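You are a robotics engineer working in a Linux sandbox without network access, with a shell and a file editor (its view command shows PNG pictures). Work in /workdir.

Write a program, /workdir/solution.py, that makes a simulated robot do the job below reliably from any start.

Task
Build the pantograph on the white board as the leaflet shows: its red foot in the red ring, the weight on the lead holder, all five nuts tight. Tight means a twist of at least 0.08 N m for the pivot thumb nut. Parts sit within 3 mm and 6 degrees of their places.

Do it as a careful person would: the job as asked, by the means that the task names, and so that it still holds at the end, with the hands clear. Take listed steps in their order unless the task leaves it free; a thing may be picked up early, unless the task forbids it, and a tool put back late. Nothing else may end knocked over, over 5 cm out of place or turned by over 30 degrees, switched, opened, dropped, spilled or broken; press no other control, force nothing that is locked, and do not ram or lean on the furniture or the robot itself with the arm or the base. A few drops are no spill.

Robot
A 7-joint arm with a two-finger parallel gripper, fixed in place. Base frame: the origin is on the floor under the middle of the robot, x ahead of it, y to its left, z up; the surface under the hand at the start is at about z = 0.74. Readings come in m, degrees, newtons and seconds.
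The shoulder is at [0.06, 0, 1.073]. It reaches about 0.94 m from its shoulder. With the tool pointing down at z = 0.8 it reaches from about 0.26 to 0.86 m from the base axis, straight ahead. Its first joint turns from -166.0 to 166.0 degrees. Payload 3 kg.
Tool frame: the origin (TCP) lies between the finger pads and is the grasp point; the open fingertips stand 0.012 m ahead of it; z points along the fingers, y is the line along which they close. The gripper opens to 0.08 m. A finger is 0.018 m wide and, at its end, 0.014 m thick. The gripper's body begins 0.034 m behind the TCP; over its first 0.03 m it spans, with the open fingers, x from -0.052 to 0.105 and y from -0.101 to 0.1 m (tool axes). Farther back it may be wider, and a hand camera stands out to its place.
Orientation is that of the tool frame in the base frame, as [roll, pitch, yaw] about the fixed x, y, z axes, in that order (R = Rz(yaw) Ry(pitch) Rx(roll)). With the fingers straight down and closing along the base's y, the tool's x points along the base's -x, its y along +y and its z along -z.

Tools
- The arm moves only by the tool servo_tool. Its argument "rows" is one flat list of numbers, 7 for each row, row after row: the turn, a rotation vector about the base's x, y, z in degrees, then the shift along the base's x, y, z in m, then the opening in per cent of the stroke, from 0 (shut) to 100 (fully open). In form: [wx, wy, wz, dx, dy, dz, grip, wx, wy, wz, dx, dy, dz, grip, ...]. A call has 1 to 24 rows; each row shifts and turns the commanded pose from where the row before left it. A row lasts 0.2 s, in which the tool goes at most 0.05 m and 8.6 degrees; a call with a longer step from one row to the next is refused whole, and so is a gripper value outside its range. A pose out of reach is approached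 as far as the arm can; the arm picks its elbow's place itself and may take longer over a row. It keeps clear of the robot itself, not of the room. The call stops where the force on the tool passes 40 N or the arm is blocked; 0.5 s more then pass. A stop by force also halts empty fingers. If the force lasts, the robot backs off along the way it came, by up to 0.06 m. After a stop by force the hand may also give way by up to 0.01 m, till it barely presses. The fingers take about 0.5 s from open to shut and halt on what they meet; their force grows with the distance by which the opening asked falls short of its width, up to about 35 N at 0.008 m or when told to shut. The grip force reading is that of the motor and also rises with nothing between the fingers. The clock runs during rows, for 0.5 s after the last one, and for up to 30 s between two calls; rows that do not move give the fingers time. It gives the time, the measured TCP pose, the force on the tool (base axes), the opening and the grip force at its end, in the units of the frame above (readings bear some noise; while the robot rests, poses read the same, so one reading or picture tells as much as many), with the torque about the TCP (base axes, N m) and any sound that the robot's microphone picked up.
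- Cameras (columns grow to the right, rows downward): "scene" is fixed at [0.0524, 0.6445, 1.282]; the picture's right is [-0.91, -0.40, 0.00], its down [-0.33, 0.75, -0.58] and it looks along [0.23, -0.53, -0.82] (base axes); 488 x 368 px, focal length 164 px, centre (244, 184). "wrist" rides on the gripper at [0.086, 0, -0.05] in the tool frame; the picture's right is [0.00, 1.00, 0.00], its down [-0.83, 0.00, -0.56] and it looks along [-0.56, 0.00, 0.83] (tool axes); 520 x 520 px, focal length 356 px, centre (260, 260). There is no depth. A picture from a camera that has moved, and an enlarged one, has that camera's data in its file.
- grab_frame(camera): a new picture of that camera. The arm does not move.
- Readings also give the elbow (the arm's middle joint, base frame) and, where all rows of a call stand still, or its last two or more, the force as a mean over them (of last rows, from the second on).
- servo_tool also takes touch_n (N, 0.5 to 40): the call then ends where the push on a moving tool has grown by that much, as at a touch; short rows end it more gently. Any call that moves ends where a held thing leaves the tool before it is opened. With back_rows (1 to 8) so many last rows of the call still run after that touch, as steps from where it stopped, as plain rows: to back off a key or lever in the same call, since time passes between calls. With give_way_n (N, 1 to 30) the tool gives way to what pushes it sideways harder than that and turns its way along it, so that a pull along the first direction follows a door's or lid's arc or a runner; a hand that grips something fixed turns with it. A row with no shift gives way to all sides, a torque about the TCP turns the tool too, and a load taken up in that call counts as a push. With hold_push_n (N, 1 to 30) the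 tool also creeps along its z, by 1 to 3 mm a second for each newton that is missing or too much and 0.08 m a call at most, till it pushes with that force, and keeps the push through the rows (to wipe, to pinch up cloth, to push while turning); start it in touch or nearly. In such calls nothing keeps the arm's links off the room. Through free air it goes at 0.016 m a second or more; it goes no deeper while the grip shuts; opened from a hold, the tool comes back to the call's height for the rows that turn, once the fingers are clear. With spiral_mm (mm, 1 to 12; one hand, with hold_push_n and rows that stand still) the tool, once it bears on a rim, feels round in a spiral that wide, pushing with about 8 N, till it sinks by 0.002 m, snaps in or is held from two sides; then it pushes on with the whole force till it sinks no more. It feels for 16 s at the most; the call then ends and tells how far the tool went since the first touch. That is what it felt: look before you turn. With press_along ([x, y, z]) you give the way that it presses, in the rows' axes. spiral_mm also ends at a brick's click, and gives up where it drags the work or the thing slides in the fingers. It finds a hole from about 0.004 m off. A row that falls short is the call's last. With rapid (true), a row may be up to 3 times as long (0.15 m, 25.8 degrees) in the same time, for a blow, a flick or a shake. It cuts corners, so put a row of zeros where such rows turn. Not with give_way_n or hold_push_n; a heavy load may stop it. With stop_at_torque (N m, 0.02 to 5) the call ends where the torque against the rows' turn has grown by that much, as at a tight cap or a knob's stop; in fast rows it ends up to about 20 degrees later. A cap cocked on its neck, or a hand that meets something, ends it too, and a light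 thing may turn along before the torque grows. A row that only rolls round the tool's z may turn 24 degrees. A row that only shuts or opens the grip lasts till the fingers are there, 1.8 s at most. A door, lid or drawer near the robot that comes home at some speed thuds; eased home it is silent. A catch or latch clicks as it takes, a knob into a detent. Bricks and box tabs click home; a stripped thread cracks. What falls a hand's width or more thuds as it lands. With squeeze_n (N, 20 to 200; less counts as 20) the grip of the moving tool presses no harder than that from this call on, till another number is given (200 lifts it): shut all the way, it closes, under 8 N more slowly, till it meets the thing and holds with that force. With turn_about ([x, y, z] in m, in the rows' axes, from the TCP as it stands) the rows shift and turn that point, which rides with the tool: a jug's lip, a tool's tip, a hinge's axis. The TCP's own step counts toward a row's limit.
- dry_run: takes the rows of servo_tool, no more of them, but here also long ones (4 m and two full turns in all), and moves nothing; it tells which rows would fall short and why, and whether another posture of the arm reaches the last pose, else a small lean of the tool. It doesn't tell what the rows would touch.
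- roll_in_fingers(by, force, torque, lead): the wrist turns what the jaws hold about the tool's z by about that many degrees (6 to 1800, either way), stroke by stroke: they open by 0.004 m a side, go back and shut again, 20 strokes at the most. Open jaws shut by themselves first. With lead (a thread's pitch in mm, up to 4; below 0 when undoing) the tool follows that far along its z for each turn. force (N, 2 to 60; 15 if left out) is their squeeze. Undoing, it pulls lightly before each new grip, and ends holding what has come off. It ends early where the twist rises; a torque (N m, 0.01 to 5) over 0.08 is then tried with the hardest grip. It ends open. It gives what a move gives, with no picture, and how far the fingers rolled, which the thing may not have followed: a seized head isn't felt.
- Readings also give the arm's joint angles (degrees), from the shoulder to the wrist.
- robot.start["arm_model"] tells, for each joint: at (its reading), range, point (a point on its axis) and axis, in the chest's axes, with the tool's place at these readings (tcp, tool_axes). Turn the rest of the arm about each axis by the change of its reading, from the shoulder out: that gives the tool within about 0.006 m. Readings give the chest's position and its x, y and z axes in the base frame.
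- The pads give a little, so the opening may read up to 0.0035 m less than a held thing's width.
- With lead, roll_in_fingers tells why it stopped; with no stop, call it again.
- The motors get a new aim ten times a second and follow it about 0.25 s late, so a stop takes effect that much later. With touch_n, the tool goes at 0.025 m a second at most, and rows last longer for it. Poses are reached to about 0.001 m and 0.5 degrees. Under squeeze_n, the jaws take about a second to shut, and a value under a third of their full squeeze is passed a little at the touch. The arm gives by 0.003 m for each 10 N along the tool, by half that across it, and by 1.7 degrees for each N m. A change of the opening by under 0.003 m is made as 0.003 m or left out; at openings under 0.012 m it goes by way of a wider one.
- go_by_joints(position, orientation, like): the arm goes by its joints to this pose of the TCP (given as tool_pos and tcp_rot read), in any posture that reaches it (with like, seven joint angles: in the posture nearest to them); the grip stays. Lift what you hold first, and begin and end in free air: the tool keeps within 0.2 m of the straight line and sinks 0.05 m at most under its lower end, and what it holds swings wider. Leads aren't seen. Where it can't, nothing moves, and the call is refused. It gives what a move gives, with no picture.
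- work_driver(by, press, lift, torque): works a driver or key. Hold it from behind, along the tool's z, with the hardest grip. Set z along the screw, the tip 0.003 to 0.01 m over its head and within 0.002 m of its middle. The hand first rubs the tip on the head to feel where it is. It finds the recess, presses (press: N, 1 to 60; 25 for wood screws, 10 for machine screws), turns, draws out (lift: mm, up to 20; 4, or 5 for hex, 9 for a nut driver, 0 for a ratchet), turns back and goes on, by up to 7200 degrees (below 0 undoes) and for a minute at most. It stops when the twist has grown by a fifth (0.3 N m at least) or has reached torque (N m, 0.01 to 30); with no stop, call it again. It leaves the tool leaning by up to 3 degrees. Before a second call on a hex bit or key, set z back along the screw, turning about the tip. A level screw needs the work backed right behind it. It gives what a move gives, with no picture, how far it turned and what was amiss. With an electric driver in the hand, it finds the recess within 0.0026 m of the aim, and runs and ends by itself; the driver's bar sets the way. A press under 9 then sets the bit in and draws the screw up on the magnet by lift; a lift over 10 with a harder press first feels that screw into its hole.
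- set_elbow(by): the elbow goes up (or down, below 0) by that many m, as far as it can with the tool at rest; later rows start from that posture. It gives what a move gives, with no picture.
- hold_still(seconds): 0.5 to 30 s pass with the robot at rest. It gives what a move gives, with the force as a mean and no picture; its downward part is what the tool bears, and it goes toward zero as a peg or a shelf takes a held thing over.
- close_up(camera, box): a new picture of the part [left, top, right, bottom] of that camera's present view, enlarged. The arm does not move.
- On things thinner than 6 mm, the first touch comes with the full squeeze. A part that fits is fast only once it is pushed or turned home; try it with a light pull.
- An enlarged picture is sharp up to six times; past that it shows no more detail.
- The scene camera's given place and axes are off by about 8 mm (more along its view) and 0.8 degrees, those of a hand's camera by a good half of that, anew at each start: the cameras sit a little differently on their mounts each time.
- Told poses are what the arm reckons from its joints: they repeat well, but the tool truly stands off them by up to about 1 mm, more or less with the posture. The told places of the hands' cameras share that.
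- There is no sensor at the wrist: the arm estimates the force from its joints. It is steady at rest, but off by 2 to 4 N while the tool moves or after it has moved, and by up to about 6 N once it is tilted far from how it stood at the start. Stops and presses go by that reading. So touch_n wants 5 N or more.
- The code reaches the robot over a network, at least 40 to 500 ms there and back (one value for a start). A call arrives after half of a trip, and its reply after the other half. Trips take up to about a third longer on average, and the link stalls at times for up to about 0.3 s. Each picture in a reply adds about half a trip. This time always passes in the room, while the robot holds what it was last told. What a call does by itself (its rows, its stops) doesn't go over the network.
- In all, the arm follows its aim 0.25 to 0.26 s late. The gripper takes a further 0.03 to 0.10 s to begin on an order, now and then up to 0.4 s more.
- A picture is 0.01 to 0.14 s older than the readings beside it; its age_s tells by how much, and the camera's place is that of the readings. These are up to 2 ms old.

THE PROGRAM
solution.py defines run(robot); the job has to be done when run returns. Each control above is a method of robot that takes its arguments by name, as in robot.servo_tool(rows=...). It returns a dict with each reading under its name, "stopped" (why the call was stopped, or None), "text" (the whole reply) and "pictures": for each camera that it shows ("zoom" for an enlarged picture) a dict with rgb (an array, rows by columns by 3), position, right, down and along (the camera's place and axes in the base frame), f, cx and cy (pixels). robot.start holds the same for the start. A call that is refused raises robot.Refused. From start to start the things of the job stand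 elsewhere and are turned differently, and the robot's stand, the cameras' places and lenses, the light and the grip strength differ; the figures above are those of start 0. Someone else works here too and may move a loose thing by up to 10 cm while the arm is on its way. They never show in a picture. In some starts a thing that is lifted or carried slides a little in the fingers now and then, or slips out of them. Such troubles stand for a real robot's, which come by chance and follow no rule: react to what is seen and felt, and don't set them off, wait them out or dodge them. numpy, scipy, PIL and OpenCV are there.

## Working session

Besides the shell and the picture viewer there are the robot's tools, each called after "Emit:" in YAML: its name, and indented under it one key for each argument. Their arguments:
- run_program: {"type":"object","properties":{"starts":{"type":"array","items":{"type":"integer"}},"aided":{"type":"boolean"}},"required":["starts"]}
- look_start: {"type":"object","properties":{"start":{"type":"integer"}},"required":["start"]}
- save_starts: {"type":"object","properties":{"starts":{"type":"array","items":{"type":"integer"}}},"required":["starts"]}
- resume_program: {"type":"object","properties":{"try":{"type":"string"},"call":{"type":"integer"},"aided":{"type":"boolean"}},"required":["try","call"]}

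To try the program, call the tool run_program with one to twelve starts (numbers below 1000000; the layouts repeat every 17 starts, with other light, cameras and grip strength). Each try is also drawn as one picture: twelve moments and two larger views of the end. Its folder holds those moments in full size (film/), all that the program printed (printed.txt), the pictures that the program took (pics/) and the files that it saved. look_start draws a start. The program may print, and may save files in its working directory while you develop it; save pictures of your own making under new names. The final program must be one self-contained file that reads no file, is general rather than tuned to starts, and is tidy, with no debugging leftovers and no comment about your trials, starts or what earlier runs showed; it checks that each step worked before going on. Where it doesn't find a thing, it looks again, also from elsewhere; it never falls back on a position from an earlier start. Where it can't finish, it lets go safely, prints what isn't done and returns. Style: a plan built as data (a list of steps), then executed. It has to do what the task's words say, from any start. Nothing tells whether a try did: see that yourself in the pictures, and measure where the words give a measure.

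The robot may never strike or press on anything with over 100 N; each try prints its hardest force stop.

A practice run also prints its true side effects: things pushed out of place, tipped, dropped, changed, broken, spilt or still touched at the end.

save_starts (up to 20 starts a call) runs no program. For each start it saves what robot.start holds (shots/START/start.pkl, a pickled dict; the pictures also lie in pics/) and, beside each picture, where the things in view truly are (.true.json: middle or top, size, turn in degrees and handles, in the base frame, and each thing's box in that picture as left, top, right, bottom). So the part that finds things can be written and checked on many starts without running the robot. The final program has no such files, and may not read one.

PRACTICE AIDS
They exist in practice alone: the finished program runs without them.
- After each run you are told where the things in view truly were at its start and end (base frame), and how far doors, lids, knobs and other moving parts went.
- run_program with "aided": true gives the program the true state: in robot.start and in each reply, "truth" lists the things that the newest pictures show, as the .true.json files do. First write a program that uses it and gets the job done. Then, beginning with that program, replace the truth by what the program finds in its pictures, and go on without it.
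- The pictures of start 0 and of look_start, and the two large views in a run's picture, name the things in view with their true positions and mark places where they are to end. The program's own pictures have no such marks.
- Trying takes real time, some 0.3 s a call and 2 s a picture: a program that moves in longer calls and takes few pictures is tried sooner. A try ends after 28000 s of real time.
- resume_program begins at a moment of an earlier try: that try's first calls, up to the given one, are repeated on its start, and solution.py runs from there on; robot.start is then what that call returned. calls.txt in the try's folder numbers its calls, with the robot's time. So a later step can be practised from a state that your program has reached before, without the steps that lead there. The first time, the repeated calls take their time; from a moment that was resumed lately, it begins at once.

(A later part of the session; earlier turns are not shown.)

```bash
cd /workdir; cat dev/src/g_bench.py
```

```text
# ---------------------------------------------------------------------------------------------
# What lies where, and how much room it leaves
# ---------------------------------------------------------------------------------------------

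STOCK = {LONG_DARK: 1, LONG_PALE: 1, SHORT_DARK: 1, SHORT_PALE: 1, HOLDER: 1, WEIGHT: 1, WASHER: 4, NUT: 5}
JUST_HANDLED, CONFIRMED, GOOD_FIT = 3.0, 2.0, 0.62
LEAST_SCORE = {"pale": 0.6, "dark": 0.6, "blue": 0.3, "grey": 0.7, "black": 0.7, "brass": 0.5}

# What is fixed to the kit's tray and board: middle, half size and top.
STAND = np.array([-315.0, 110.0])
PEGS = [np.array([-385.0, y]) for y in (-105, -45, 15, 75)]
PEG_SHOULDER = -2.0
STAND_BODY = Shape("stand", (0, 0, 6), drums=((0, 12.5, TRAY_Z, 23),))
FIXTURES = [((-250, -95), (20, 5), -2), ((250, -80), (20, 5), 11), ((250, 75), (20, 5), 11),
            ((315, -25), (20, 5), 2), ((315, -95), (20, 5), 2), ((-201, 0), (6, 18), 0), ((201, 0), (6, 18), 0),
            (STAND, (12, 12), 23), (POST, (9, 9), 8), (POST, (2.5, 2.5), 20), (RING, (8, 8), 4),
            *[(peg, (3, 3), 3) for peg in PEGS]]
WRIST_BOXES = [((-27, -101, -100), (27, 101, -34)), ((-52, -22, -100), (0, 22, -46)),
               ((0, -25, -100), (98, 25, -48)), ((0, -25, -100), (113, 25, -58)), ((-55, -55, -260), (55, 55, -100))]


def hand_boxes(opening):
    half = opening / 2
    fingers = [((-wide, half + inner, top), (wide, half + outer, tip)) for inner, outer, wide, top, tip in FINGER_BOXES]
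    others = [((low[0], -high[1], low[2]), (high[0], -low[1], high[2])) for low, high in fingers]
    return np.array(fingers + others + WRIST_BOXES, float)


def corners_of(boxes):
    picks = np.array([[i, j, k] for i in (0, 1) for j in (0, 1) for k in (0, 1)], bool)
    return np.where(picks, boxes[:, None, 1], boxes[:, None, 0])


def fixed_points():
    points = [box_points((x - a, y - b, TRAY_Z), (x + a, y + b, top), 4.0) for (x, y), (a, b), top in FIXTURES]
    for (a, b), z in ((BOARD_HALF, 0.0), (TRAY_HALF, TRAY_Z)):
        points += [np.linspace((s * a, -b, z), (s * a, b, z), 60) for s in (-1, 1)]
        points += [np.linspace((-a, s * b, z), (a, s * b, z), 150) for s in (-1, 1)]
    return np.concatenate(points)


def room_around(points):
    """Distance to the wall and to the space behind the tray, which is left to the leaflet and whatever lies there."""
    x, y, z = np.moveaxis(points, -1, 0)
    leaflet = np.max([0.9 * (176 + 0.5 * (z - TABLE_Z) - y), z - 260, x - 290, -380 - x], 0)
    return np.min([leaflet, np.maximum(186 - y, z - 25), x - WALL_X], 0)


def room(frame, boxes, obstacles):
    """For each box that rides on the frame, its distance to the floor or the nearest obstacle."""
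    corners = apply(frame, corners_of(boxes))
    free = np.minimum(corners[..., 2] - floor_at(corners), room_around(corners)).min(1)
    local = apply(inverse(frame), obstacles)
    local = local[((local > boxes[:, 0].min(0) - 30) & (local < boxes[:, 1].max(0) + 30)).all(1)]
    outside = np.maximum(np.maximum(boxes[:, None, 0] - local, local - boxes[:, None, 1]), 0)
    return np.minimum(free, np.sqrt((outside ** 2).sum(-1).min(1, initial=900.0)))


@dataclass(eq=False)
class Part:
    shape: Shape
    place: np.ndarray
    score: float = 1.0
    fitted: bool = False

    @property
    def middle(self):
        return apply(self.place, self.shape.middle)

    @property
    def tilt(self):
        return angle_between(self.place[:3, 2], UP)

    @property
    def outside(self):
        return apply(self.place, self.shape.hull())

    def distance(self, other):
        return np.linalg.norm(other.middle - self.middle)

    def covers(self, point, margin):
        """Whether the point lies over or under the part."""
        return np.linalg.norm(self.outside[:, :2] - point[:2], axis=1).min() < margin

    def roofs(self, points, margin):
        """Whether any of the points lies under this bar."""
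        x, y, z = (apply(inverse(self.place), points) - self.shape.middle).T
        return ((abs(x) < self.shape.size / 2 + margin) & (abs(y) < self.shape.width / 2 + margin) & (z < -3)).any()


def strays(shape, place, goal):
    """How far the part's two ends lie from where the goal has them, along the goal's axes."""
    ends = np.outer((0, 2), shape.middle)
    local = apply(inverse(goal) @ place, ends)
    if shape is SHORT_DARK:
        local[:, :2] = local[np.argsort(local[:, 0]), :2]
    return local - ends


def resting_height(shape, xy, margin=4):
    """Height of a round part's underside where it stands upright."""
    on_peg = np.min([np.linalg.norm(xy - peg, axis=-1) for peg in PEGS], 0) < margin
    return np.where(on_peg & (shape is WASHER), PEG_SHOULDER, floor_at(xy))


def under_floor(shape, place):
    """How far the part reaches under the floor."""
    outside = apply(place, shape.hull(8.0))
    return float((floor_at(outside) - outside[:, 2]).max())


def trust(views, shape, place, tone):
    """The agreement of a loose part, marked down if it lacks its colour, is out of sight or reaches under the floor."""
    colour = colour_at(views, apply(place, shape.core()), shape.colour, tone)
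    shown = max(share_shown(view, shape, place) for view in views) if shape.slabs else 1.0
    return (agreement(views, shape, place) * min(1.0, 0.5 + 2.5 * colour) * min(1.0, shown / 0.55)
            - np.clip(0.1 * (under_floor(shape, place) - 1.5), 0, 0.25))


def least_fit(part):
    """The trust that it takes to believe in a part. A level bar may be faint; one that lies aslant is easily misread."""
    return 0.5 if not part.shape.slabs else 0.45 if part.tilt < 4 else 0.58


def marks_seen(views, shape, place, tone):
    return sum(colour_at(views, apply(place, ring(x, radius, z)), colour, tone)
               for x, radius, z, colour in shape.marks) / max(len(shape.marks), 1)


def attitude(yaw, pitch, roll):
    return turn(yaw * UP) @ turn([0, pitch, 0]) @ turn([roll, 0, 0])


def settled(shape, middle, yaw, roll):
    """The pose in which a bar of this bearing and roll rests on the floor there."""
    poses = [posed(shape, middle, attitude(yaw, pitch, roll)) for pitch in np.arange(-8, 8.1, 0.5)]
    return min((raised(place, under_floor(shape, place)) for place in poses), key=lambda p: apply(p, shape.middle)[2])


def bar_postures(shape, middle, yaw):
    """How a bar may lie, likeliest first: poses, their range across and along the line of sight, doubt about roll."""
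    def raised_up(rolls, pitches):
        return [posed(shape, middle, attitude(yaw, pitch, roll)) for roll in rolls for pitch in pitches]

    yield raised_up((0,), (-4, 0, 4)), 5, 22, 1
    yield [settled(shape, middle, yaw + swing, roll) for roll in (90, 117, -117) for swing in (-1.5, 0, 1.5)], 12, 4, 4
    yield raised_up((-20, 0, 20), range(-21, 22, 3)), 5, 40, 10
    yield raised_up((-72, -45, 45, 72, 90), range(-12, 13, 3)), 5, 40, 10


def fit_bar(views, shape, middle, yaw, tone, stages=4):
    """The pose of a bar that lies about there, level, on its side or aslant, and how far it is to be trusted."""
    judge, fits = partial(trust, tone=tone), []
    for _, (guesses, across, along, free) in zip(range(stages), bar_postures(shape, middle, yaw)):
        doubt = [8, 8, 8, free, 3, 3]
        first = locate(views, shape, guesses, across, along, doubt, 2.0, min(len(guesses), 6), judge)[0]
        for flip in ((0, 0, 0), (0, 0, 180), (180, 0, 0), (0, 180, 0)):
            place = moved(first, np.array(shape.middle), np.r_[0, 0, 0, flip])
            if place[2, 2] < {SHORT_DARK: 0, LONG_DARK: -1.1}.get(shape, -0.7):
                continue
            offsets = np.outer(np.arange(-60.0, 60.1), place[:3, 0])
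            scores = sum(edge_scores(view, shape, place, offsets, 1.0) for view in views)
            for _, _, index in peaks(scores[None] + 1.0, 0.0, 4, 2):
                there = refine(views, shape, shifted(place, offsets[index]), doubt, (2.5, 1.6, 1.0, 0.6, 0.4))
                score = judge(views, shape, there)
                fits.append((score + 0.5 * marks_seen(views, shape, there, tone) - 0.004 * free, score, there))
        _, score, place = max(fits, key=lambda fit: fit[0])
        if score > GOOD_FIT:
            break
    return place, score


def fit_lying_holder(views, middle, tone):
    """Fits of the holder along whatever is broad and blue about there: flat on the floor, and propped up."""
    grid = plane_grid(middle, (70, 70), floor_at(middle) + HOLDER.width / 2, 1.0)
    likes = [likeness(sample(view.log, view.project(grid)), "blue", tone) * view.sees(grid) for view in views]
    blue = max((grid[cv2.morphologyEx(like, cv2.MORPH_OPEN, np.ones((4, 4))) > 0.3] for like in likes), key=len)
    if len(blue) < 80:
        return []
    centre, along = np.median(blue, axis=0), np.linalg.eigh(np.cov(blue.T))[1][:, -1]

    def guesses(swings, slopes):
        for side in (-1, 1):
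            low, high = np.percentile((blue - centre) @ along * side, (2, 98))
            for axis in (turn(swing * UP) @ unit(side * along + slope * UP) for swing in swings for slope in slopes):
                yield from (pose(centre + shift * axis, upright(axis)) for shift in (low - 15, high - 73))

    def judge(views, shape, place):
        return 0.9 * trust(views, shape, place, tone) + 0.3 * marks_seen(views, shape, place, tone)

    flat = [best_shift(views, HOLDER, guess, lattice((5, 5, 0), 1.0), 1.0) for guess in guesses(range(-12, 13, 3), (0,))]
    place, fit = best_fit(views, HOLDER, flat, [0.7, 0.7, 2, 1.5, 1.5, 1], 1.0, 12, judge=judge)
    propped = locate(views, HOLDER, list(guesses((-6, 0, 6), (-0.3, -0.15, 0.15, 0.3))), 8, 20, [5, 5, 5, 10, 10, 1],
                     1.0, 6, judge)
    return [(fit, place), (propped[1] - 0.08, propped[0])]


def fit_round(views, shape, guess, tone):
    """The pose of a round part that lies about there, any way up, and how far it is to be trusted."""
    middle, judge = apply(guess, shape.middle), partial(trust, tone=tone)
    resting = flat_pose(middle, resting_height(shape, middle[:2]))
    resting = locate_near(views, shape, resting, (4, 4, 1), [2, 2, 2, 1, 1, 1])[0]
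    fits = [(judge(views, shape, resting), resting)]
    if shape is HOLDER and np.linalg.norm(middle[:2] - STAND) > 10:
        fits = fit_lying_holder(views, middle, tone)
    elif shape is not HOLDER and fits[0][0] < 0.75:
        hub = np.array([*middle[:2], floor_at(middle) + shape.width / 2])
        on_rim = [best_shift(views, shape, posed(shape, hub, upright(towards(angle))), lattice((12, 12, 0), 1.0), 1.0)
                  for angle in range(0, 360, 10)]
        fits.append(best_fit(views, shape, on_rim, [1, 1, 1, 2, 2, 1], 1.0, 8, judge=judge)[::-1])

    def pointing(axes):
        return [posed(shape, middle, upright(axis)) for axis in axes]

    slanting = pointing(axis for axis in all_directions(150) if shape in (NUT, HOLDER) or axis[2] > -0.1)
    for guesses, along, free in ((pointing([UP]), 30, 5), (pointing([-UP] * (shape is NUT)), 30, 5), (slanting, 36, 20)):
        if guesses and (len(guesses) == 1 or max(fit for fit, _ in fits) < 0.75):
            place, fit = locate(views, shape, guesses, 8, along, [5, 5, 5, free, free, 1], 1.0, 6, judge)
            fits.append((fit - 0.06 * (free > 10), place))
    fit, place = max(fits, key=lambda entry: entry[0])
    middle, axis = apply(place, shape.middle), place[:3, 2]
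    if shape in (WASHER, WEIGHT) and axis[2] < 0:
        axis = -axis
    if abs(axis[2]) > np.cos(np.radians(12)) and shape is not HOLDER:
        axis = np.sign(axis[2]) * UP
    place = posed(shape, middle, upright(axis))
    rest = resting_height(shape, middle[:2])
    if axis[2] == 1 and abs(place[2, 3] - rest) < 3:
        place = refine(views, shape, flat_pose(middle, rest), [2, 2, 0.01, 0.01, 0.01, 0.01])
    return place, fit


class Bench:
    """The parts as last seen. Not all that was taken for a loose part is one."""

    def __init__(self):
        self.parts, self.dismissed, self.tone, self.fixed = [], [], None, fixed_points()

    def loose(self, shape):
        return [part for part in self.parts if part.shape is shape and not part.fitted]

    def merit(self, part):
        return part.score - sum(doubt for other, doubt in self.dismissed
                                if other.shape is part.shape and part.distance(other) < 15)

    def believed(self, without=None):
        """The fitted parts and, of each shape, as many of the likeliest loose ones as the kit holds."""
        ranked = sorted(self.parts, key=lambda p: (p is not without, not p.fitted, -self.merit(p)))
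        return [p for shape, count in STOCK.items() for p in [p for p in ranked if p.shape is shape][:count]
                if p is not without]

    def dismiss(self, part, doubt):
        """Forgets the part, and marks down whatever is taken for one in its place later on."""
        self.parts = [other for other in self.parts if other is not part]
        self.dismissed.append((part, doubt))

    def is_double(self, part):
        """Whether what was taken for a loose part is one that has been fitted, or the holder's stand."""
        return (any(other.fitted and other.shape is part.shape and part.distance(other) < 6 for other in self.parts)
                or (part.shape in DISCS and np.linalg.norm(part.middle[:2] - STAND) < 14))

    def confirm(self, part):
        """Notes the part as certain, and drops what was taken for another in the same place."""
        def rival(other):
            if part.shape.slabs or other.shape.slabs:
                return other.shape is part.shape
            return np.linalg.norm((other.middle - part.middle)[:2]) < 12

        part.score = CONFIRMED
        self.parts = [other for other in self.parts if other.fitted or not rival(other)] + [part]

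    def obstacles(self, without=None):
        return np.concatenate([self.fixed] + [part.outside for part in self.believed(without)])

    def in_front_of(self, part):
        """The shapes and poses of what may hide some of this part."""
        things = [p for p in self.believed(part) if p.fitted or p.shape.slabs or p.shape is HOLDER]
        return [(p.shape, p.place) for p in things + [Part(STAND_BODY, flat_pose(STAND, 0))] if part.distance(p) < 250]

    def explained(self, views, shape, score, middle, yaw):
        """Whether something known accounts for what was spotted there."""
        if shape.slabs:
            line = middle + np.outer(np.arange(-shape.middle[0], shape.middle[0] + 1, 15), towards(yaw))
            return any(sum(p.covers(point, 5) for point in line) > 5
                       for p in self.believed() if p.shape.slabs and p.shape.colour == shape.colour)
        known = [(p.shape, p.place) for p in self.parts
                 if not p.shape.slabs and (p.fitted or p.shape is shape or p.score > score + 0.3)]
        known += [(SLEEVE, p.place @ pose((2 * PITCH, 0, -19))) for p in self.believed() if p.shape is LONG_DARK]
        eye = max((view.eye for view in views), key=lambda eye: unit(eye - middle)[2])
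        return room_around(middle) < -5 or any(
            other.hides(apply(inverse(place), eye), apply(inverse(place), [middle + 0.1 * (middle - eye)]), -1.0)[0]
            for other, place in known + [(POST_SEAT, flat_pose(POST, 0))])

    def note_bar(self, views, shape):
        """Notes the bar where it fits the views best. It is taken to lie aslant only if it fits nowhere level."""
        spots = [(middle - BAR_THICK / 2 * UP, yaw) for score, middle, yaw in spot_bar(views, shape, self.tone)
                 if score > LEAST_SCORE[shape.colour] and not self.explained(views, shape, score, middle, yaw)]
        best = Part(shape, None, 0.45)
        for stages in (1, 4):
            for middle, yaw in spots[:4]:
                if best.score < GOOD_FIT:
                    best = max(best, Part(shape, *fit_bar(views, shape, middle, yaw, self.tone, stages)),
                               key=lambda part: part.score)
        if best.place is not None:
            self.parts.append(best)

    def take_stock(self, views, shapes=tuple(STOCK)):
        """Forgets the loose parts of these shapes that the views should show, and notes those that they do."""
        self.parts = [p for p in self.parts if p.fitted or p.shape not in shapes
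                      or not any(view.sees(apply(p.place, p.shape.hull(20.0)), 12).all() for view in views)]
        shapes = [s for s in shapes if sum(p.fitted and p.shape is s for p in self.parts) < STOCK[s]]
        for shape in (s for s in shapes if s.slabs):
            self.note_bar(views, shape)
        spotted = [(*spot, shape) for shape in shapes if not shape.slabs for spot in spot_round(views, shape, self.tone)]
        if HOLDER in shapes:
            spotted.append((LEAST_SCORE["blue"], np.array([*STAND, TRAY_Z + HOLDER.top]), 0.0, HOLDER))
        for score, middle, yaw, shape in sorted(spotted, key=lambda spot: -spot[0]):
            if score >= LEAST_SCORE[shape.colour] and not self.explained(views, shape, score, middle, yaw):
                self.parts.append(Part(shape, flat_pose(middle, resting_height(shape, middle[:2])), score))
```

```bash
cd /workdir; cat dev/src/h_plan.py dev/src/j_run.py
```

```text
# ---------------------------------------------------------------------------------------------
# Choosing where the hand goes
# ---------------------------------------------------------------------------------------------

FLOOR_GAP = 1.3
LEANS = (0, 12, -12, 22, -20, 32, -27, 42, 50)
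LEAN_RANGES = ((-38, 54), (-33, 50), (-28, 46), (-22, 42), (-12, 36))


@dataclass(eq=False)
class Grasp:
    tool: np.ndarray
    opening: float
    width: float           # of what the pads close on
    cost: float
    way_out: tuple = None  # the level shift that takes the part from under the bars


def crowding(arm, tool, opening, obstacles):
    """The cost of a pose: endless where the hand cannot go, small where it has room."""
    if not arm.reaches(tool):
        return np.inf
    free, lean = room(tool, hand_boxes(opening), obstacles), angle_between(tool[:3, 2], -UP)
    if free[:4].min() < 0.4 or free[4:].min() < 3 or (lean > 15 and not comes_down(tool, opening, obstacles)):
        return np.inf
    return (np.exp(-free[:4] / 2.5).sum() + np.exp(-free[4:] / 6).sum() + lean / 60
            + (abs(arm.wrist_turn(tool) - 45) / 150) ** 4)


def comes_down(tool, opening, obstacles):
    """Whether the fingers pass all obstacles on their way down to the pose."""
    return all(room(raised(tool, lift), hand_boxes(opening)[:4], obstacles).min() > 0.4 for lift in (0, 8, 16))


def above_floor(tool, opening):
    """The pose, lifted if the fingertips would not clear the floor."""
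    tips = apply(tool, corners_of(hand_boxes(opening)[:4])).reshape(-1, 3)
    return raised(tool, max(0.0, FLOOR_GAP - (tips[:, 2] - floor_at(tips)).min()))


def round_holds(part, any_way):
    """Where the pads can close on a round part: their line, the point between them, their offset, width and cost."""
    shape, axis = part.shape, part.place[:3, 2]
    level = unit(np.cross(axis, UP if 1 < part.tilt < 179 else (1, 0, 0)))
    waists = [(shape.middle[2], shape.width, 0.0)]
    if shape is HOLDER and any_way:
        waists += [(34, shape.width, 0.3), (18, shape.width, 0.6), (68, 8.0, 0.8)]
    for closing in (turn(angle * axis) @ level for angle in range(0, 360, 15)):
        for height, width, cost in waists * bool(abs(closing[2]) < 0.3):
            yield closing, apply(part.place, (0, 0, height)), 0, width, cost + 3 * abs(closing[2])


def bar_holds(part, any_way):
    """The same for a bar: across its breadth or, to turn or move one that has rolled over, on a pin or on its faces."""
    shape, (length, breadth, axis) = part.shape, part.place[:3, :3].T
    for side in (-1, 1):
        if part.tilt < 40:
            for offset, cost in ((18, 0), (12, 0.2), (24, 0.3), (0, 0.6), (36, 0.8)):
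                point = apply(part.place, (PITCH / 2 + side * offset, 0, BAR_THICK / 2))
                yield side * breadth, point, 0, shape.width, cost
                if abs(breadth[2]) > 0.1:
                    yield side * levelled(np.cross(length, UP)), point, 0, shape.width, cost + 3 * abs(breadth[2])
        elif any_way:
            for x, radius, low, high in (drum for drum in shape.drums if (drum[3] > 0) == (part.tilt < 135)):
                for aside in (0, -3, 3, -6, 6):
                    point = apply(part.place, (x, 0, high - 3.5 if high > 0 else low))
                    yield side * length, point, aside, 2 * radius, abs(x - shape.middle[0]) / 120 + abs(aside) / 12
            for offset in (0, -30, 30) * bool(abs(axis[2]) < 0.6):
                yield side * levelled(axis), part.middle + offset * length + 4 * UP, 0, BAR_THICK, abs(offset) / 100


def grasps(part, leans, any_way=False):
    """The grasps by which the part can be fitted, or any by which it can be moved."""
    shape, outside = part.shape, part.outside
    for closing, point, aside, width, cost in (bar_holds if shape.slabs else round_holds)(part, any_way):
        usual = width == shape.width
        upward = part.place[:3, 2] if shape.slabs and usual else UP
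        down = unit((closing @ upward) * closing - upward)
        for lean in leans:
            along = turn(lean * closing) @ down
            axes = np.array([np.cross(closing, along), closing, along]).T
            overreach = max(0.0, FINGERTIP * np.sin(np.radians(lean)) - 9 * np.cos(np.radians(lean)))
            tool = pose(point + shape.grip * UP - overreach * levelled(along) + aside * levelled(axes[:, 0]), axes)
            for spare, tight in ((13, 0), (7, 0.4)) if usual else ((20, 0), (10, 0.4)):
                lifted = above_floor(tool, width + spare)
                x, _, z = apply(inverse(lifted), point)
                if abs(x) < 8 and z < 11.6 and (usual or comes_down(lifted, width + spare, outside)):
                    yield Grasp(lifted, width + spare, width, cost + tight + 0.15 * (lifted[2, 3] - tool[2, 3]))


def squeezes(bar):
    """Grasps with which the hand could swing a fitted bar, the farther from its pivot the better."""
    for share in (0.75, 0.65, 0.3):
        point = apply(bar.place, (2 * share * bar.shape.middle[0], 0, BAR_THICK / 2 + bar.shape.grip))
        for swing in (0, 180):
            for lean in LEANS[:5]:
                tool = pose(point, hand_rotation(bearing(bar.place[:3, 0]) + swing, lean))
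                yield Grasp(above_floor(tool, 42), 42, bar.shape.width, 3 * (1 - share))


def slides(part, grasp, obstacles):
    """The level shifts along which the part and the closed hand pass all obstacles."""
    outside, others = part.outside, cKDTree(obstacles)
    least = min(2.5, others.query(outside)[0].min() - 1)
    for angle in range(0, 360, 30):
        for shift in np.outer(np.arange(3, 73, 3), towards(heading_of(grasp.tool) + angle)):
            if (others.query(outside + shift)[0].min() < least
                    or room(shifted(grasp.tool, shift + UP), hand_boxes(grasp.width), obstacles).min() < 0.4):
                break
            yield shift


def way_out(part, grasp, bars, obstacles):
    """The least level shift that takes a gripped part from under the bars, or None."""
    outside = part.outside
    if part.shape.slabs or not any(bar.roofs(outside, 0.7) for bar in bars):
        return np.zeros(3)
    shifts = [shift for shift in slides(part, grasp, obstacles) if not any(bar.roofs(outside + shift, 3) for bar in bars)]
    return min(shifts, key=np.linalg.norm, default=None)


def rake(arm, part, obstacles):
    """How the closed fingertips could press on a round part and draw it into the open, or None."""
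    outside, others = part.outside, cKDTree(obstacles[obstacles[:, 2] > part.outside[:, 2].min() + 1, :2])
    freest = outside[others.query(outside[:, :2])[0].argmax()] - part.middle
    options = []
    for distance in np.arange(0, np.linalg.norm(freest[:2]) + 6, 2):
        point = part.middle + distance * levelled(freest)
        point[2] = outside[np.linalg.norm((outside - point)[:, :2], axis=1) < 9, 2].max() + FINGERTIP
        options += [(pose(point, hand_rotation(heading)), distance / 5) for heading in range(0, 360, 10)]
    cost, tool = best_of(arm, options, 0.0, obstacles)
    if tool is None:
        return None
    grasp = Grasp(tool, 0.0, 0.0, cost)
    grasp.way_out = max(slides(part, grasp, obstacles), default=None, key=lambda shift: (
        min(others.query((part.middle + freest / 2 + shift)[:2])[0], 45) - 0.2 * np.linalg.norm(shift)))
    return None if grasp.way_out is None else grasp


def placings(shape, goal, hold):
    """Tool poses that put the held part at the goal, turned any way that its shape allows."""
    if shape.slabs:
        turns = [np.eye(4)] + [flat_pose((PITCH, 0), 0, 180)] * (shape is SHORT_DARK)
    elif angle_between(hold[:3, 2], -UP) > shape.most_lean:
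        turns = []
    else:
        turns = [flat_pose((0, 0), 0, angle) for angle in range(0, 360, 15)]
    return [(goal @ change @ inverse(hold), 0.0) for change in turns]


def free_places(arm, part, obstacles):
    """Spots and bearings for the part's length, with room all round and in easy reach: on the tray, for a bar anywhere."""
    shape = part.shape
    spots = plane_grid((0, 0), (405, 135), 0.0, 15 if shape.slabs else 10).reshape(-1, 3)
    spots = spots[bool(shape.slabs) | (np.abs(spots[:, 0]) > BOARD_HALF[0] + 25)]
    raised_points = cKDTree(obstacles[obstacles[:, 2] > TRAY_Z + 1, :2])
    far = np.linalg.norm(apply(arm.kit, spots)[:, :2] - SHOULDER[:2], axis=1)
    effort = 0.03 * np.linalg.norm(spots - part.middle, axis=1) + 0.4 * np.maximum(far - 640, 420 - far).clip(0)
    places = []
    for yaw in range(0, 180, 30):
        lines = spots[:, None] + np.outer(np.linspace(-0.45, 0.45, 13), shape.size * towards(yaw))
        free = raised_points.query(lines[..., :2])[0].min(1).clip(0, 70)
        merit = free - effort - 2 * np.ptp(floor_at(lines), axis=1)
        places.append((merit.max(), spots[merit.argmax(), :2], yaw))
    best = max(merit for merit, _, _ in places)
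    return [(spot, yaw, (best - merit) / 15) for merit, spot, yaw in places if merit > best - 15]


def set_downs(arm, shape, places, hold):
    """Tool poses that put the held part down in one of the places, and the cost of how each leaves it lying."""
    length, upward = hold[:3, 2 if shape is HOLDER else 0], hold[:3, 2]
    on_edge = abs(upward[1]) > 0.7
    if shape is HOLDER or on_edge:
        upward = np.cross(length, (0, 1, 0)) * -np.sign(length[0])
    level = np.degrees(np.arctan2(upward[0], -upward[2]))
    for lean in {float(np.clip(level, low, high)) for low, high in LEAN_RANGES}:
        for bank in (0, -20, 20) if on_edge else (0,):
            rotation = hand_rotation(0, lean) @ turn([bank, 0, 0])
            lengthwise = bearing(rotation @ length) if shape not in DISCS else 0.0
            for spot, yaw, cost in places:
                for swing in (0, 180):
                    tool = pose(rotation=turn((yaw + swing - lengthwise) * UP) @ rotation)
                    tool = shifted(tool, [*spot, 0] - apply(tool @ hold, shape.middle))
                    tool, axis = raised(tool, under_floor(shape, tool @ hold) + 0.3), (tool @ hold)[:3, 2]
                    tilt = angle_between(axis, UP)
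                    awry = (abs(tilt - 90) / 10 if shape is HOLDER
                            else min(tilt, 20) / 6 + tilt / 25 + 3 * (tilt > 45) + 3 * (on_edge and tilt > 80)
                            + max(0, tilt - 92) / 2)
                    averted = (tilt > 45) * max(0.0, 2 * axis @ towards(arm.outward(spot)) + 0.5)
                    yield above_floor(tool, (BAR_THICK if on_edge else shape.width) + 10), cost + awry + averted


def best_of(arm, options, opening, obstacles):
    """The cost and the pose of the best among pairs of a pose and its own cost."""
    best = (np.inf, None)
    for tool, cost in sorted(options, key=lambda option: option[1]):
        if cost >= best[0]:
            break
        best = min(best, (cost + crowding(arm, tool, opening, obstacles), tool), key=lambda option: option[0])
    return best


def choose_grasp(arm, bench, part, options, endings=None):
    """The grasp that does best, together with one of the endings that it allows if there are any, or None."""
    obstacles, bars = bench.obstacles(part), [other for other in bench.believed(part) if other.shape.slabs]
    takes = [(grasp.cost + crowding(arm, grasp.tool, grasp.opening, obstacles), grasp) for grasp in options]
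    best, chosen = np.inf, None
    for cost, grasp in sorted(takes, key=lambda take: take[0]):
        if cost >= best - 0.3:
            break
        if endings:
            cost += best_of(arm, endings(inverse(grasp.tool) @ part.place), grasp.width + 8, obstacles)[0]
        if cost < best:
            grasp.way_out = way_out(part, grasp, bars, obstacles)
            if grasp.way_out is not None:
                best, chosen = cost, grasp
    return chosen


def centred(shape, hold):
    """The hold once the pads have centred the part; a round part's y axis is laid along their line."""
    across = np.array([0.0, np.sign(hold[1, 1]) if shape.slabs else 1.0, 0.0])
    axis = unit(hold[:3, 2] * [1, 0, 1])
    rotation = np.array([np.cross(across, axis), across, axis]).T
    point = apply(inverse(hold), (0, 0, 0)) * [1, 0, 0] if shape.slabs else np.array(shape.middle, float)
    return squared(shape, pose(apply(hold, point) * [1, 0, 1] - rotation @ point, rotation))


def squared(shape, hold):
    """The hold, with a flat round part that is all but square to the fingers taken as just so."""
    if shape in DISCS and angle_between(hold[:3, 2], -UP) < 3:
        return pose(hold[:3, 3], hand_rotation(0))
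    return hold
# ---------------------------------------------------------------------------------------------
# The plan
# ---------------------------------------------------------------------------------------------

@dataclass(frozen=True, eq=False)
class Fit:
    """A step that puts one part in its place."""
    name: str
    shape: Shape
    seat: Shape           # what the part goes onto
    sites: tuple          # where its one or two seats stand
    height: float         # of its underside once it is home
    travel: float         # how far it slides down its seats
    enough: float         # how near to home the hand has to bring it
    drop: float = 0.3     # how far above home it is let go
    yaw: float = 0.0      # where a bar with one seat points

    def goal(self, seats=None):
        """The part's pose on seats that stand at these places."""
        seats = self.sites if seats is None else seats
        if len(seats) == 1:
            return flat_pose(seats[0], self.height, self.yaw)
        along = unit(seats[1] - seats[0])
        return flat_pose((seats[0] + seats[1] - PITCH * along) / 2, self.height, bearing(along))

    def carries(self, part):
        """Whether the part is on this step's seats; a nut may be anywhere on its thread."""
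        off = np.abs(strays(self.shape, part.place, self.goal()))
        aside = [2, 4] if self.shape.slabs and len(self.sites) == 1 else 8 if self.shape is NUT else 5
        return (part.tilt < 12 and (np.linalg.norm(off[:, :2], axis=1) < aside).all()
                and off[:, 2].max() < (self.enough if self.shape is NUT else 2.8))

    def is_done(self, builder):
        return self in builder.placed

    def carry_out(self, builder):
        builder.fit(self)


@dataclass(eq=False)
class Check:
    """A step that looks the work over and sets the bars straight."""
    name: str
    passed: bool = False

    def is_done(self, builder):
        return self.passed

    def carry_out(self, builder):
        builder.review()
        self.passed = True


def make_plan():
    studs = {"left": LEFT, "top": APEX, "right": RIGHT, "red": RING}
    slant = bearing(APEX - POST)
    return [
        Fit("long pale bar on the post", LONG_PALE, POST_SEAT, (POST,), 8, 12, 8, yaw=slant),
        Fit("short pale bar with its red foot in the ring", SHORT_PALE, RING_SEAT, (RING,), 8, 4, 2.2, yaw=slant),
        *[Fit(f"washer on the {name} stud", WASHER, BARE_STUD, (xy,), 15, 16, 12, 5.0) for name, xy in studs.items()],
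        Fit("long dark bar on the top and right studs", LONG_DARK, WASHER_STUD, (APEX, RIGHT), 19, 12, 8),
        Fit("short dark bar on the left and red studs", SHORT_DARK, WASHER_STUD, (LEFT, RING), 19, 12, 8),
        Fit("nut tight on the post", NUT, POST_TIP, (POST,), 15, 5, 6.5),
        *[Fit(f"nut tight on the {name} stud", NUT, STUD_TIP, (xy,), 26, 5, 6.5) for name, xy in studs.items()],
        Check("bars straight on their outline"),
        Fit("lead holder in the sleeve", HOLDER, SLEEVE, (LEAD,), 0, 37, 12, 1.0),
        Fit("weight on the lead holder", WEIGHT, HOLDER_TOP, (LEAD,), 58, 22, 14, 0.7),
        Check("everything in its place"),
    ]


ATTEMPTS = 10


def execute(builder, plan):
    """Takes the first step that is not done, till none is left. After a trouble it first puts things in order."""
    failures, trouble = Counter(), None
    while step := next((step for step in plan if not step.is_done(builder)), None):
        if failures[step] == ATTEMPTS:
            raise Trouble(f"{ATTEMPTS} attempts failed")
        print("STEP", step.name, file=_log)  #DBG
        try:
            if trouble:
                builder.get_clear()
                stuck = isinstance(trouble, Disturbed) or failures[step] % 4 == 3
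                if stuck or isinstance(trouble, BadHold):
                    builder.put_back()
                if stuck and builder.placed:
                    builder.review()
            step.carry_out(builder)
            trouble = None
        except (Trouble, ValueError, builder.arm.robot.Refused) as error:
            import traceback; isinstance(error, ValueError) and traceback.print_exc()  #DBG
            print(f"{step.name}: {error}")
            print("TROUBLE", error, file=_log)  #DBG
            trouble = error
            failures[step] += 1


def run(robot):
    builder, plan = Builder(robot), make_plan()
    spy(robot, builder)  #DBG
    try:
        measure_board(builder.arm)
        builder.survey(TRAY_ENDS)
        execute(builder, plan)
    except (Trouble, robot.Refused) as trouble:
        print("Giving up:", trouble)
    finally:
        for step in plan:
            if not step.is_done(builder):
                print("Not done:", step.name)
                break  #DBG
        for action in (builder.put_back, builder.put_down_here, builder.get_clear):
            with suppress(Trouble, robot.Refused):
                action()
```

```bash
cd /workdir; sed -n 1,330p dev/src/i_work.py
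```

```text
# ---------------------------------------------------------------------------------------------
# Moving, looking at parts and taking them
# ---------------------------------------------------------------------------------------------

TRAY_ENDS = [(-320, 70), (-320, -90), (320, -90), (320, 70)]
FULL_SQUEEZE, LIGHT_SQUEEZE = 200, 25
WHOLE_KIT = [(-400, -130), (-400, 90), (-150, 50), (-150, -110), (150, -110), (150, 50), (400, 90), (400, -130)]


class Handler:
    """Handles one loose part at a time."""

    def __init__(self, robot):
        self.arm, self.bench = Arm(robot), Bench()
        self.held, self.hold, self.held_width, self.taken_from, self.taken_with = None, None, None, None, None
        self.pads_aside, self.barred = 0.0, []

    # -- Moving ---------------------------------------------------------------------------------

    def clearance(self, tool, obstacles):
        free = room(tool, hand_boxes(self.arm.opening), obstacles).min()
        return min(free, room(tool @ self.hold, self.held.shape.boxes(), obstacles).min()) if self.held else free

    def check_hold(self, stopped=None):
        """Raises if the fingers have lost their part, which is then looked for under them."""
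        if self.held and (abs(self.arm.width - self.held_width) > 4.5 or "left" in (stopped or "")):
            part, self.held = self.held, None
            part.place = self.arm.tool @ self.hold
            part.place = raised(part.place, floor_at(part.middle) + part.shape.top / 2 - part.middle[2])
            part.score = JUST_HANDLED
            raise Trouble(f"the {part.shape.name} is not in the fingers")

    def go(self, *targets, **options):
        """A move that has to arrive, with whatever is held."""
        stopped = self.arm.move(*targets, **options)
        self.check_hold(stopped)
        shift, twist = gap(self.arm.tool, targets[-1])
        if stopped or np.linalg.norm(shift) > 5 or np.linalg.norm(twist) > 3:
            self.barred.append(targets[-1])
            raise Trouble(f"the hand did not get there: {stopped or 'out of reach'}")

    def rise(self, height, step=10.0):
        self.check_hold(self.arm.move(raised(self.arm.aim, height), step=step))

    def lower(self, tool, touch):
        """Goes down to the pose till it touches. Returns how far above the pose it ends."""
        stopped = self.arm.move(tool, step=3.0, touch_n=touch)
        self.check_hold(stopped)
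        return self.arm.tool[2, 3] - tool[2, 3] if stopped else 0.0

    def travel(self, goal):
        """Goes up, across and down, no higher than it takes to clear everything; on a long way, by more if it can."""
        start, obstacles = self.arm.aim, self.bench.obstacles(self.held)
        for most, lift in product((27, 18, 10), (0, 10, 20, 35, 55, 80, 120, 180, 260)):
            level = min(start[2, 3], goal[2, 3]) + lift
            first, last = (raised(tool, max(0.0, level - tool[2, 3])) for tool in (start, goal))
            straight = self.arm.between(first, last, 15.0, 4.0)
            bulges = np.sin(np.pi * np.arange(1, len(straight) + 1) / len(straight))
            margin = min(9 + len(straight), most)
            for inward in (0, 60, 130, -60):
                way = [shifted(tool, -inward * bulge * towards(self.arm.outward(tool[:3, 3])))
                       for tool, bulge in zip(straight, bulges)]
                if (all(self.arm.reaches(tool, 12) for tool in [first] + way)
                        and all(self.clearance(tool, obstacles) > margin for tool in [first, last] + way)):
                    if first[2, 3] > start[2, 3] + 1:
                        self.go(first, step=25.0)
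                    self.go(*way[::-2][::-1])
                    if last[2, 3] > goal[2, 3] + 1:
                        self.go(goal, step=15.0)
                    return
        raise Trouble("there is no free way for the hand")

    def look(self, point, distance, leans, avoid=(), border=None, part=None):
        """A picture of the point from the first viewpoint that has room and shows the part, if there is one.

        The hand is turned well away from the headings to avoid.
        """
        arm, obstacles = self.arm, self.bench.obstacles()
        blockers = self.bench.in_front_of(part) if part else []
        if arm.swivel > 80:
            self.travel(pose((0, -60, 300), hand_rotation(arm.outward((0, -60)))))
            arm.untwist()

        def hindrance(tool):
            view = arm.foresee(tool)
            view.blockers = blockers
            hidden = view.behind_blockers(apply(part.place, part.shape.core())).mean() if part else 0
            return round(3 * hidden) + 3 * any(np.linalg.norm(gap(tool, other)[0]) < 40 for other in self.barred)

        headings = [arm.outward(point) + swing for swing in (0, 45, -45, 90, -85, 135, 180)]
        headings = [h for h in headings if all(abs(wrap(h - other)) > 50 for other in avoid)]
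        headings.sort(key=lambda h: abs(arm.wrist_turn(pose(point, hand_rotation(h))) - arm.wrist_turn(arm.aim)))
        for tool in sorted((arm.looking(point, distance + farther, heading, lean)
                            for farther in (0, 40, 90) for lean in leans for heading in headings), key=hindrance):
            if arm.reaches(tool) and self.clearance(tool, obstacles) > 15:
                self.travel(tool)
                arm.lift_elbow()
                view = arm.photo() if border is None else arm.photo(point, border)
                view.blockers = blockers
                return view
        raise Trouble("there is no viewpoint within reach")

    def look_down_on(self, part):
        self.arm.grip(80.0)
        return self.look(part.middle, 170 + 0.5 * part.shape.size, (30, 20, 10, 0, -10), part=part)

    def look_aside(self, part, first):
        """A close view of the part that goes with the first: across a bar, or from another side of a round part."""
        yaw, size = bearing(part.place[:3, 0]), part.shape.size
        avoid = [yaw, yaw + 180] if part.shape.slabs else [heading_of(first.tool)]
        views = [first, self.look(part.middle, 140 + 0.4 * size, (0, 12, -10, 24, -22), avoid, 0.5 * size + 25, part)]
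        first.blockers = views[1].blockers
        return views

    def standing_off(self, tool, offset, obstacles):
        """The pose shifted along its own axes, or as near to that as there is room and reach."""
        for share in (1.0, 0.5, 0.0):
            for lift in range(0, 61, 6):
                goal = raised(tool @ pose(np.multiply(offset, (share, share, 1))), lift)
                if self.arm.reaches(goal) and self.clearance(goal, obstacles) > 10:
                    return goal
        return raised(tool, 45)

    def home_in(self, tool):
        """Goes to the pose, and once more if the arm misses it by more than it usually does."""
        for _ in range(3):
            self.go(tool, step=12.0)
            shift, twist = gap(self.arm.tool, tool)
            if np.linalg.norm(shift[:2]) < 0.7 and abs(twist[2]) < 0.35:
                break

    def get_clear(self):
        """Rises clear of everything; empty fingers open first."""
        if not self.held and self.arm.width < 60:
            self.arm.grip(max(self.arm.width + 6, 20.0))
        if self.arm.tool[2, 3] < 100:
            self.rise(110 - self.arm.tool[2, 3])

    # -- Finding --------------------------------------------------------------------------------

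    def survey(self, centres):
        self.arm.grip(80.0)
        views = [self.look(np.array([*centre, TRAY_Z]), 330, (28, 18, 8, -4)) for centre in centres]
        if self.bench.tone is None:
            self.bench.tone = tray_tone(views)
        self.bench.take_stock(views)
        print("stock", [(p.shape.name, round(p.score, 1), *p.middle[:2].round().astype(int).tolist()) for p in self.bench.parts if not p.fitted], file=_log)  #DBG

    def find(self, shape):
        """A loose part of this shape, measured from close by. Looks ever farther round where none is at hand."""
        bench = self.bench
        last = max(bench.loose(shape), key=bench.merit, default=None)
        nearby = [last.middle[:2] + [0, y] for y in (-40, 40)] if last else TRAY_ENDS
        for centres, least in (((), 0.2), (nearby, 0.2), (WHOLE_KIT, 0.2), (TRAY_ENDS, -np.inf)):
            if centres:
                self.survey(centres)
            for _ in range(len(bench.loose(shape)) + 1):
                part = max(bench.loose(shape), key=bench.merit, default=None)
                part = part and bench.merit(part) > least and self.inspect(part)
                if part:
                    return part
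        raise Trouble(f"no {shape.name} was found")

    def inspect(self, expected):
        """Looks at a part from two sides. Returns it as it lies now, or None."""
        shape, bench = expected.shape, self.bench
        above = self.look_down_on(expected)
        above.blockers = [(part.shape, part.place) for part in bench.parts if part.fitted]
        bench.parts.remove(expected)
        bench.take_stock([above], [s for s in STOCK if s is shape or not s.slabs])
        near = [p for p in bench.loose(shape) if np.linalg.norm((p.middle - expected.middle)[:2]) < 130]
        part = max(near, key=lambda p: min(bench.merit(p), 1.2) - p.distance(expected) / 100, default=expected)
        views = self.look_aside(part, above)
        if shape.slabs:
            part.place, fit = fit_bar(views, shape, part.middle, bearing(part.place[:3, 0]), bench.tone)
        else:
            part.place, fit = fit_round(views, shape, part.place, bench.tone)
        report("inspect", part, fit, views)  #DBG
        if bench.is_double(part):
            fit = 0.0
        if fit < (least_fit(part) if near or shape.slabs else 0.58):
            bench.dismiss(part, 1.0 if fit < 0.35 else 0.4)
            return None
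        bench.confirm(part)
        return part

    # -- Taking and letting go ------------------------------------------------------------------

    def reach_for(self, part, grasp):
        """Looks at the part once more, and lowers the open fingers round it."""
        arm, shape = self.arm, part.shape
        hold = inverse(grasp.tool) @ part.place
        arm.grip(grasp.opening)
        self.travel(self.standing_off(grasp.tool, (-50, 0, -70), self.bench.obstacles()))
        arm.lift_elbow()
        view = arm.photo(apply(part.place, shape.hull(20.0)), 8)
        view.blockers = self.bench.in_front_of(part)
        place, fit = locate_near([view], shape, part.place, (4, 4, 0), [2, 2, 0.3, 0.2, 0.2, 1])
        report("before grasp", Part(shape, place), fit, [view], part.place)  #DBG
        if share_shown(view, shape, place) > 0.2:
            if fit < 0.45:
                raise Trouble(f"the {shape.name} is no longer where it was")
            part.place = place
        tool = above_floor(part.place @ inverse(hold) @ pose((0, -self.pads_aside, 0)), grasp.opening)
        self.travel(raised(tool, 40 if shape is HOLDER else 25))
        self.home_in(raised(tool, 14))
        if self.lower(tool, 8) > 1.5:
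            raise Trouble(f"the fingers met something beside the {shape.name}")

    def take(self, part, grasp):
        arm, shape = self.arm, part.shape
        self.reach_for(part, grasp)
        arm.grip(0.0, squeeze_n=FULL_SQUEEZE)
        self.held, self.held_width, self.hold = part, grasp.width, inverse(arm.tool) @ part.place
        self.taken_from, self.taken_with = part.place, arm.tool
        self.check_hold()
        if np.any(grasp.way_out):
            self.check_hold(arm.move(shifted(arm.aim, grasp.way_out + 0.5 * UP), step=3.0, touch_n=6))
            self.taken_from, self.taken_with = arm.tool @ self.hold, arm.tool
        self.rise(45 if shape is HOLDER else 18, 6.0)
        if grasp.width == shape.width:
            self.hold = centred(shape, self.hold)
            self.look_in_hand()
            if not shape.slabs:
                self.pads_aside = float(np.clip(apply(self.hold, shape.middle)[1], -2.5, 2.5))

    def look_in_hand(self):
        """Measures how the part sits in the fingers. Returns by how many degrees it has turned there."""
        shape, before = self.held.shape, self.hold
        view = self.arm.photo(apply(self.arm.tool @ before, shape.hull(20.0)), 10)
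        place, fit = locate_in_hand(view, shape, before)
        report("in hand", Part(shape, place), fit, [view], view.tool @ before)  #DBG
        if fit < 0.5:
            raise BadHold(f"the {shape.name} is not seen in the fingers")
        self.hold = squared(shape, inverse(view.tool) @ place)
        return angle_between(before[:3, 2], self.hold[:3, 2])

    def let_go(self):
        part, self.held = self.held, None
        part.place, part.score = self.arm.tool @ self.hold, JUST_HANDLED
        self.arm.grip(self.held_width + 8)
        self.rise(45)

    def put_down(self, tool):
        self.travel(raised(tool, 45 if self.held.shape is HOLDER else 18))
        self.lower(tool, 6)
        self.let_go()

    def put_back(self):
        """Puts down what is held: a small part in a free place, any other where it was taken."""
        if not self.held:
            return
        arm, part, obstacles = self.arm, self.held, self.bench.obstacles(self.held)
        if part.shape in DISCS:
            options = set_downs(arm, part.shape, free_places(arm, part, obstacles), self.hold)
        else:
            options = [(above_floor(raised(self.taken_from @ inverse(self.hold), 0.5), self.held_width + 8), 0.0)]
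        tool = best_of(arm, options, self.held_width + 8, obstacles)[1]
        self.put_down(self.taken_with if tool is None else tool)

    def put_down_here(self):
        if self.held:
            self.lower(raised(self.arm.aim, TABLE_Z - self.arm.aim[2, 3]), 6)
            self.let_go()

    def draw_out(self, part):
        """Presses the closed fingertips on a part that they cannot get round, and draws it into the open."""
        arm = self.arm
        grasp = None if part.shape.slabs else rake(arm, part, self.bench.obstacles(part))
        if grasp is None:
            self.bench.dismissed.append((part, 1.0))
            raise Trouble(f"the hand has no room to take the {part.shape.name}")
        print("RAKE", part.shape.name, grasp.tool[:3, 3].round(), np.round(grasp.way_out), file=_log)  #DBG
        self.reach_for(part, grasp)
        arm.follow([arm.aim] * 4 + arm.between(arm.aim, shifted(arm.aim, grasp.way_out), 4.0), hold_push_n=6)
        arm.settle(1.0)
        self.rise(45)
        part.place, part.score = shifted(part.place, grasp.way_out), JUST_HANDLED

    def restage(self, part):
        """Moves a part to a free place within easy reach, and turns it as near to upright as the hand can."""
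        arm, obstacles = self.arm, self.bench.obstacles(part)
        endings = partial(set_downs, arm, part.shape, free_places(arm, part, obstacles))
        grasp = choose_grasp(arm, self.bench, part, grasps(part, LEANS, any_way=True), endings)
        if grasp is None:
            return self.draw_out(part)
        print("RESTAGE", part.shape.name, grasp.width, round(angle_between(grasp.tool[:3, 2], -UP)), np.round(grasp.way_out), file=_log)  #DBG
        self.take(part, grasp)
        tool = best_of(arm, endings(self.hold), grasp.width + 8, obstacles)[1]
        if tool is None:
            raise BadHold(f"the hand has no room to put the {part.shape.name} down")
        self.put_down(tool)


# ---------------------------------------------------------------------------------------------
# Fitting parts and checking the work
# ---------------------------------------------------------------------------------------------

THREAD_PITCH, TIGHT = 1.0, 0.12
STROKE_FROM, STROKE_TO = 190.0, -85.0
SLACK, MOST_SLACK, SPRING_BACK, MOST_SWING = 1.3, 2.6, 0.5, 10.0


def misfit(seats):
    """By how much two studs stand farther apart, or nearer, than a bar's holes."""
    return abs(np.linalg.norm(seats[1] - seats[0]) - PITCH) if len(seats) == 2 else 0.0


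class Builder(Handler):
    """Fits the parts and keeps track of the steps that are done."""

    def __init__(self, robot):
        super().__init__(robot)
        self.placed, self.begun, self.misses, self.nut_sightings = {}, set(), 0, []

    def find_seated(self, step):
        """The part that is on the step's seats, or a small one that lies askew right beside them, or None."""
        shape, part = step.shape, Part(step.shape, raised(step.goal(), 2))
        views = self.look_aside(part, self.look_down_on(part))
        for view in views:
            view.blockers = [(other.shape, other.place) for other in self.placed.values()]
        if shape.slabs:
            part.place = locate_near(views, shape, part.place, (4, 4, 2), [3, 3, 3, 0.5, 2, 1], range(-2, 3))[0]
        else:
            part.place = locate_near(views, shape, part.place, (8, 8, 3), [5, 5, 4, 0.5, 0.5, 1])[0]
        fit = trust(views, shape, part.place, self.bench.tone)
        report("find seated", part, fit, views)  #DBG
        if fit < 0.58 or not step.carries(part):
            if shape not in DISCS:
                return None
```

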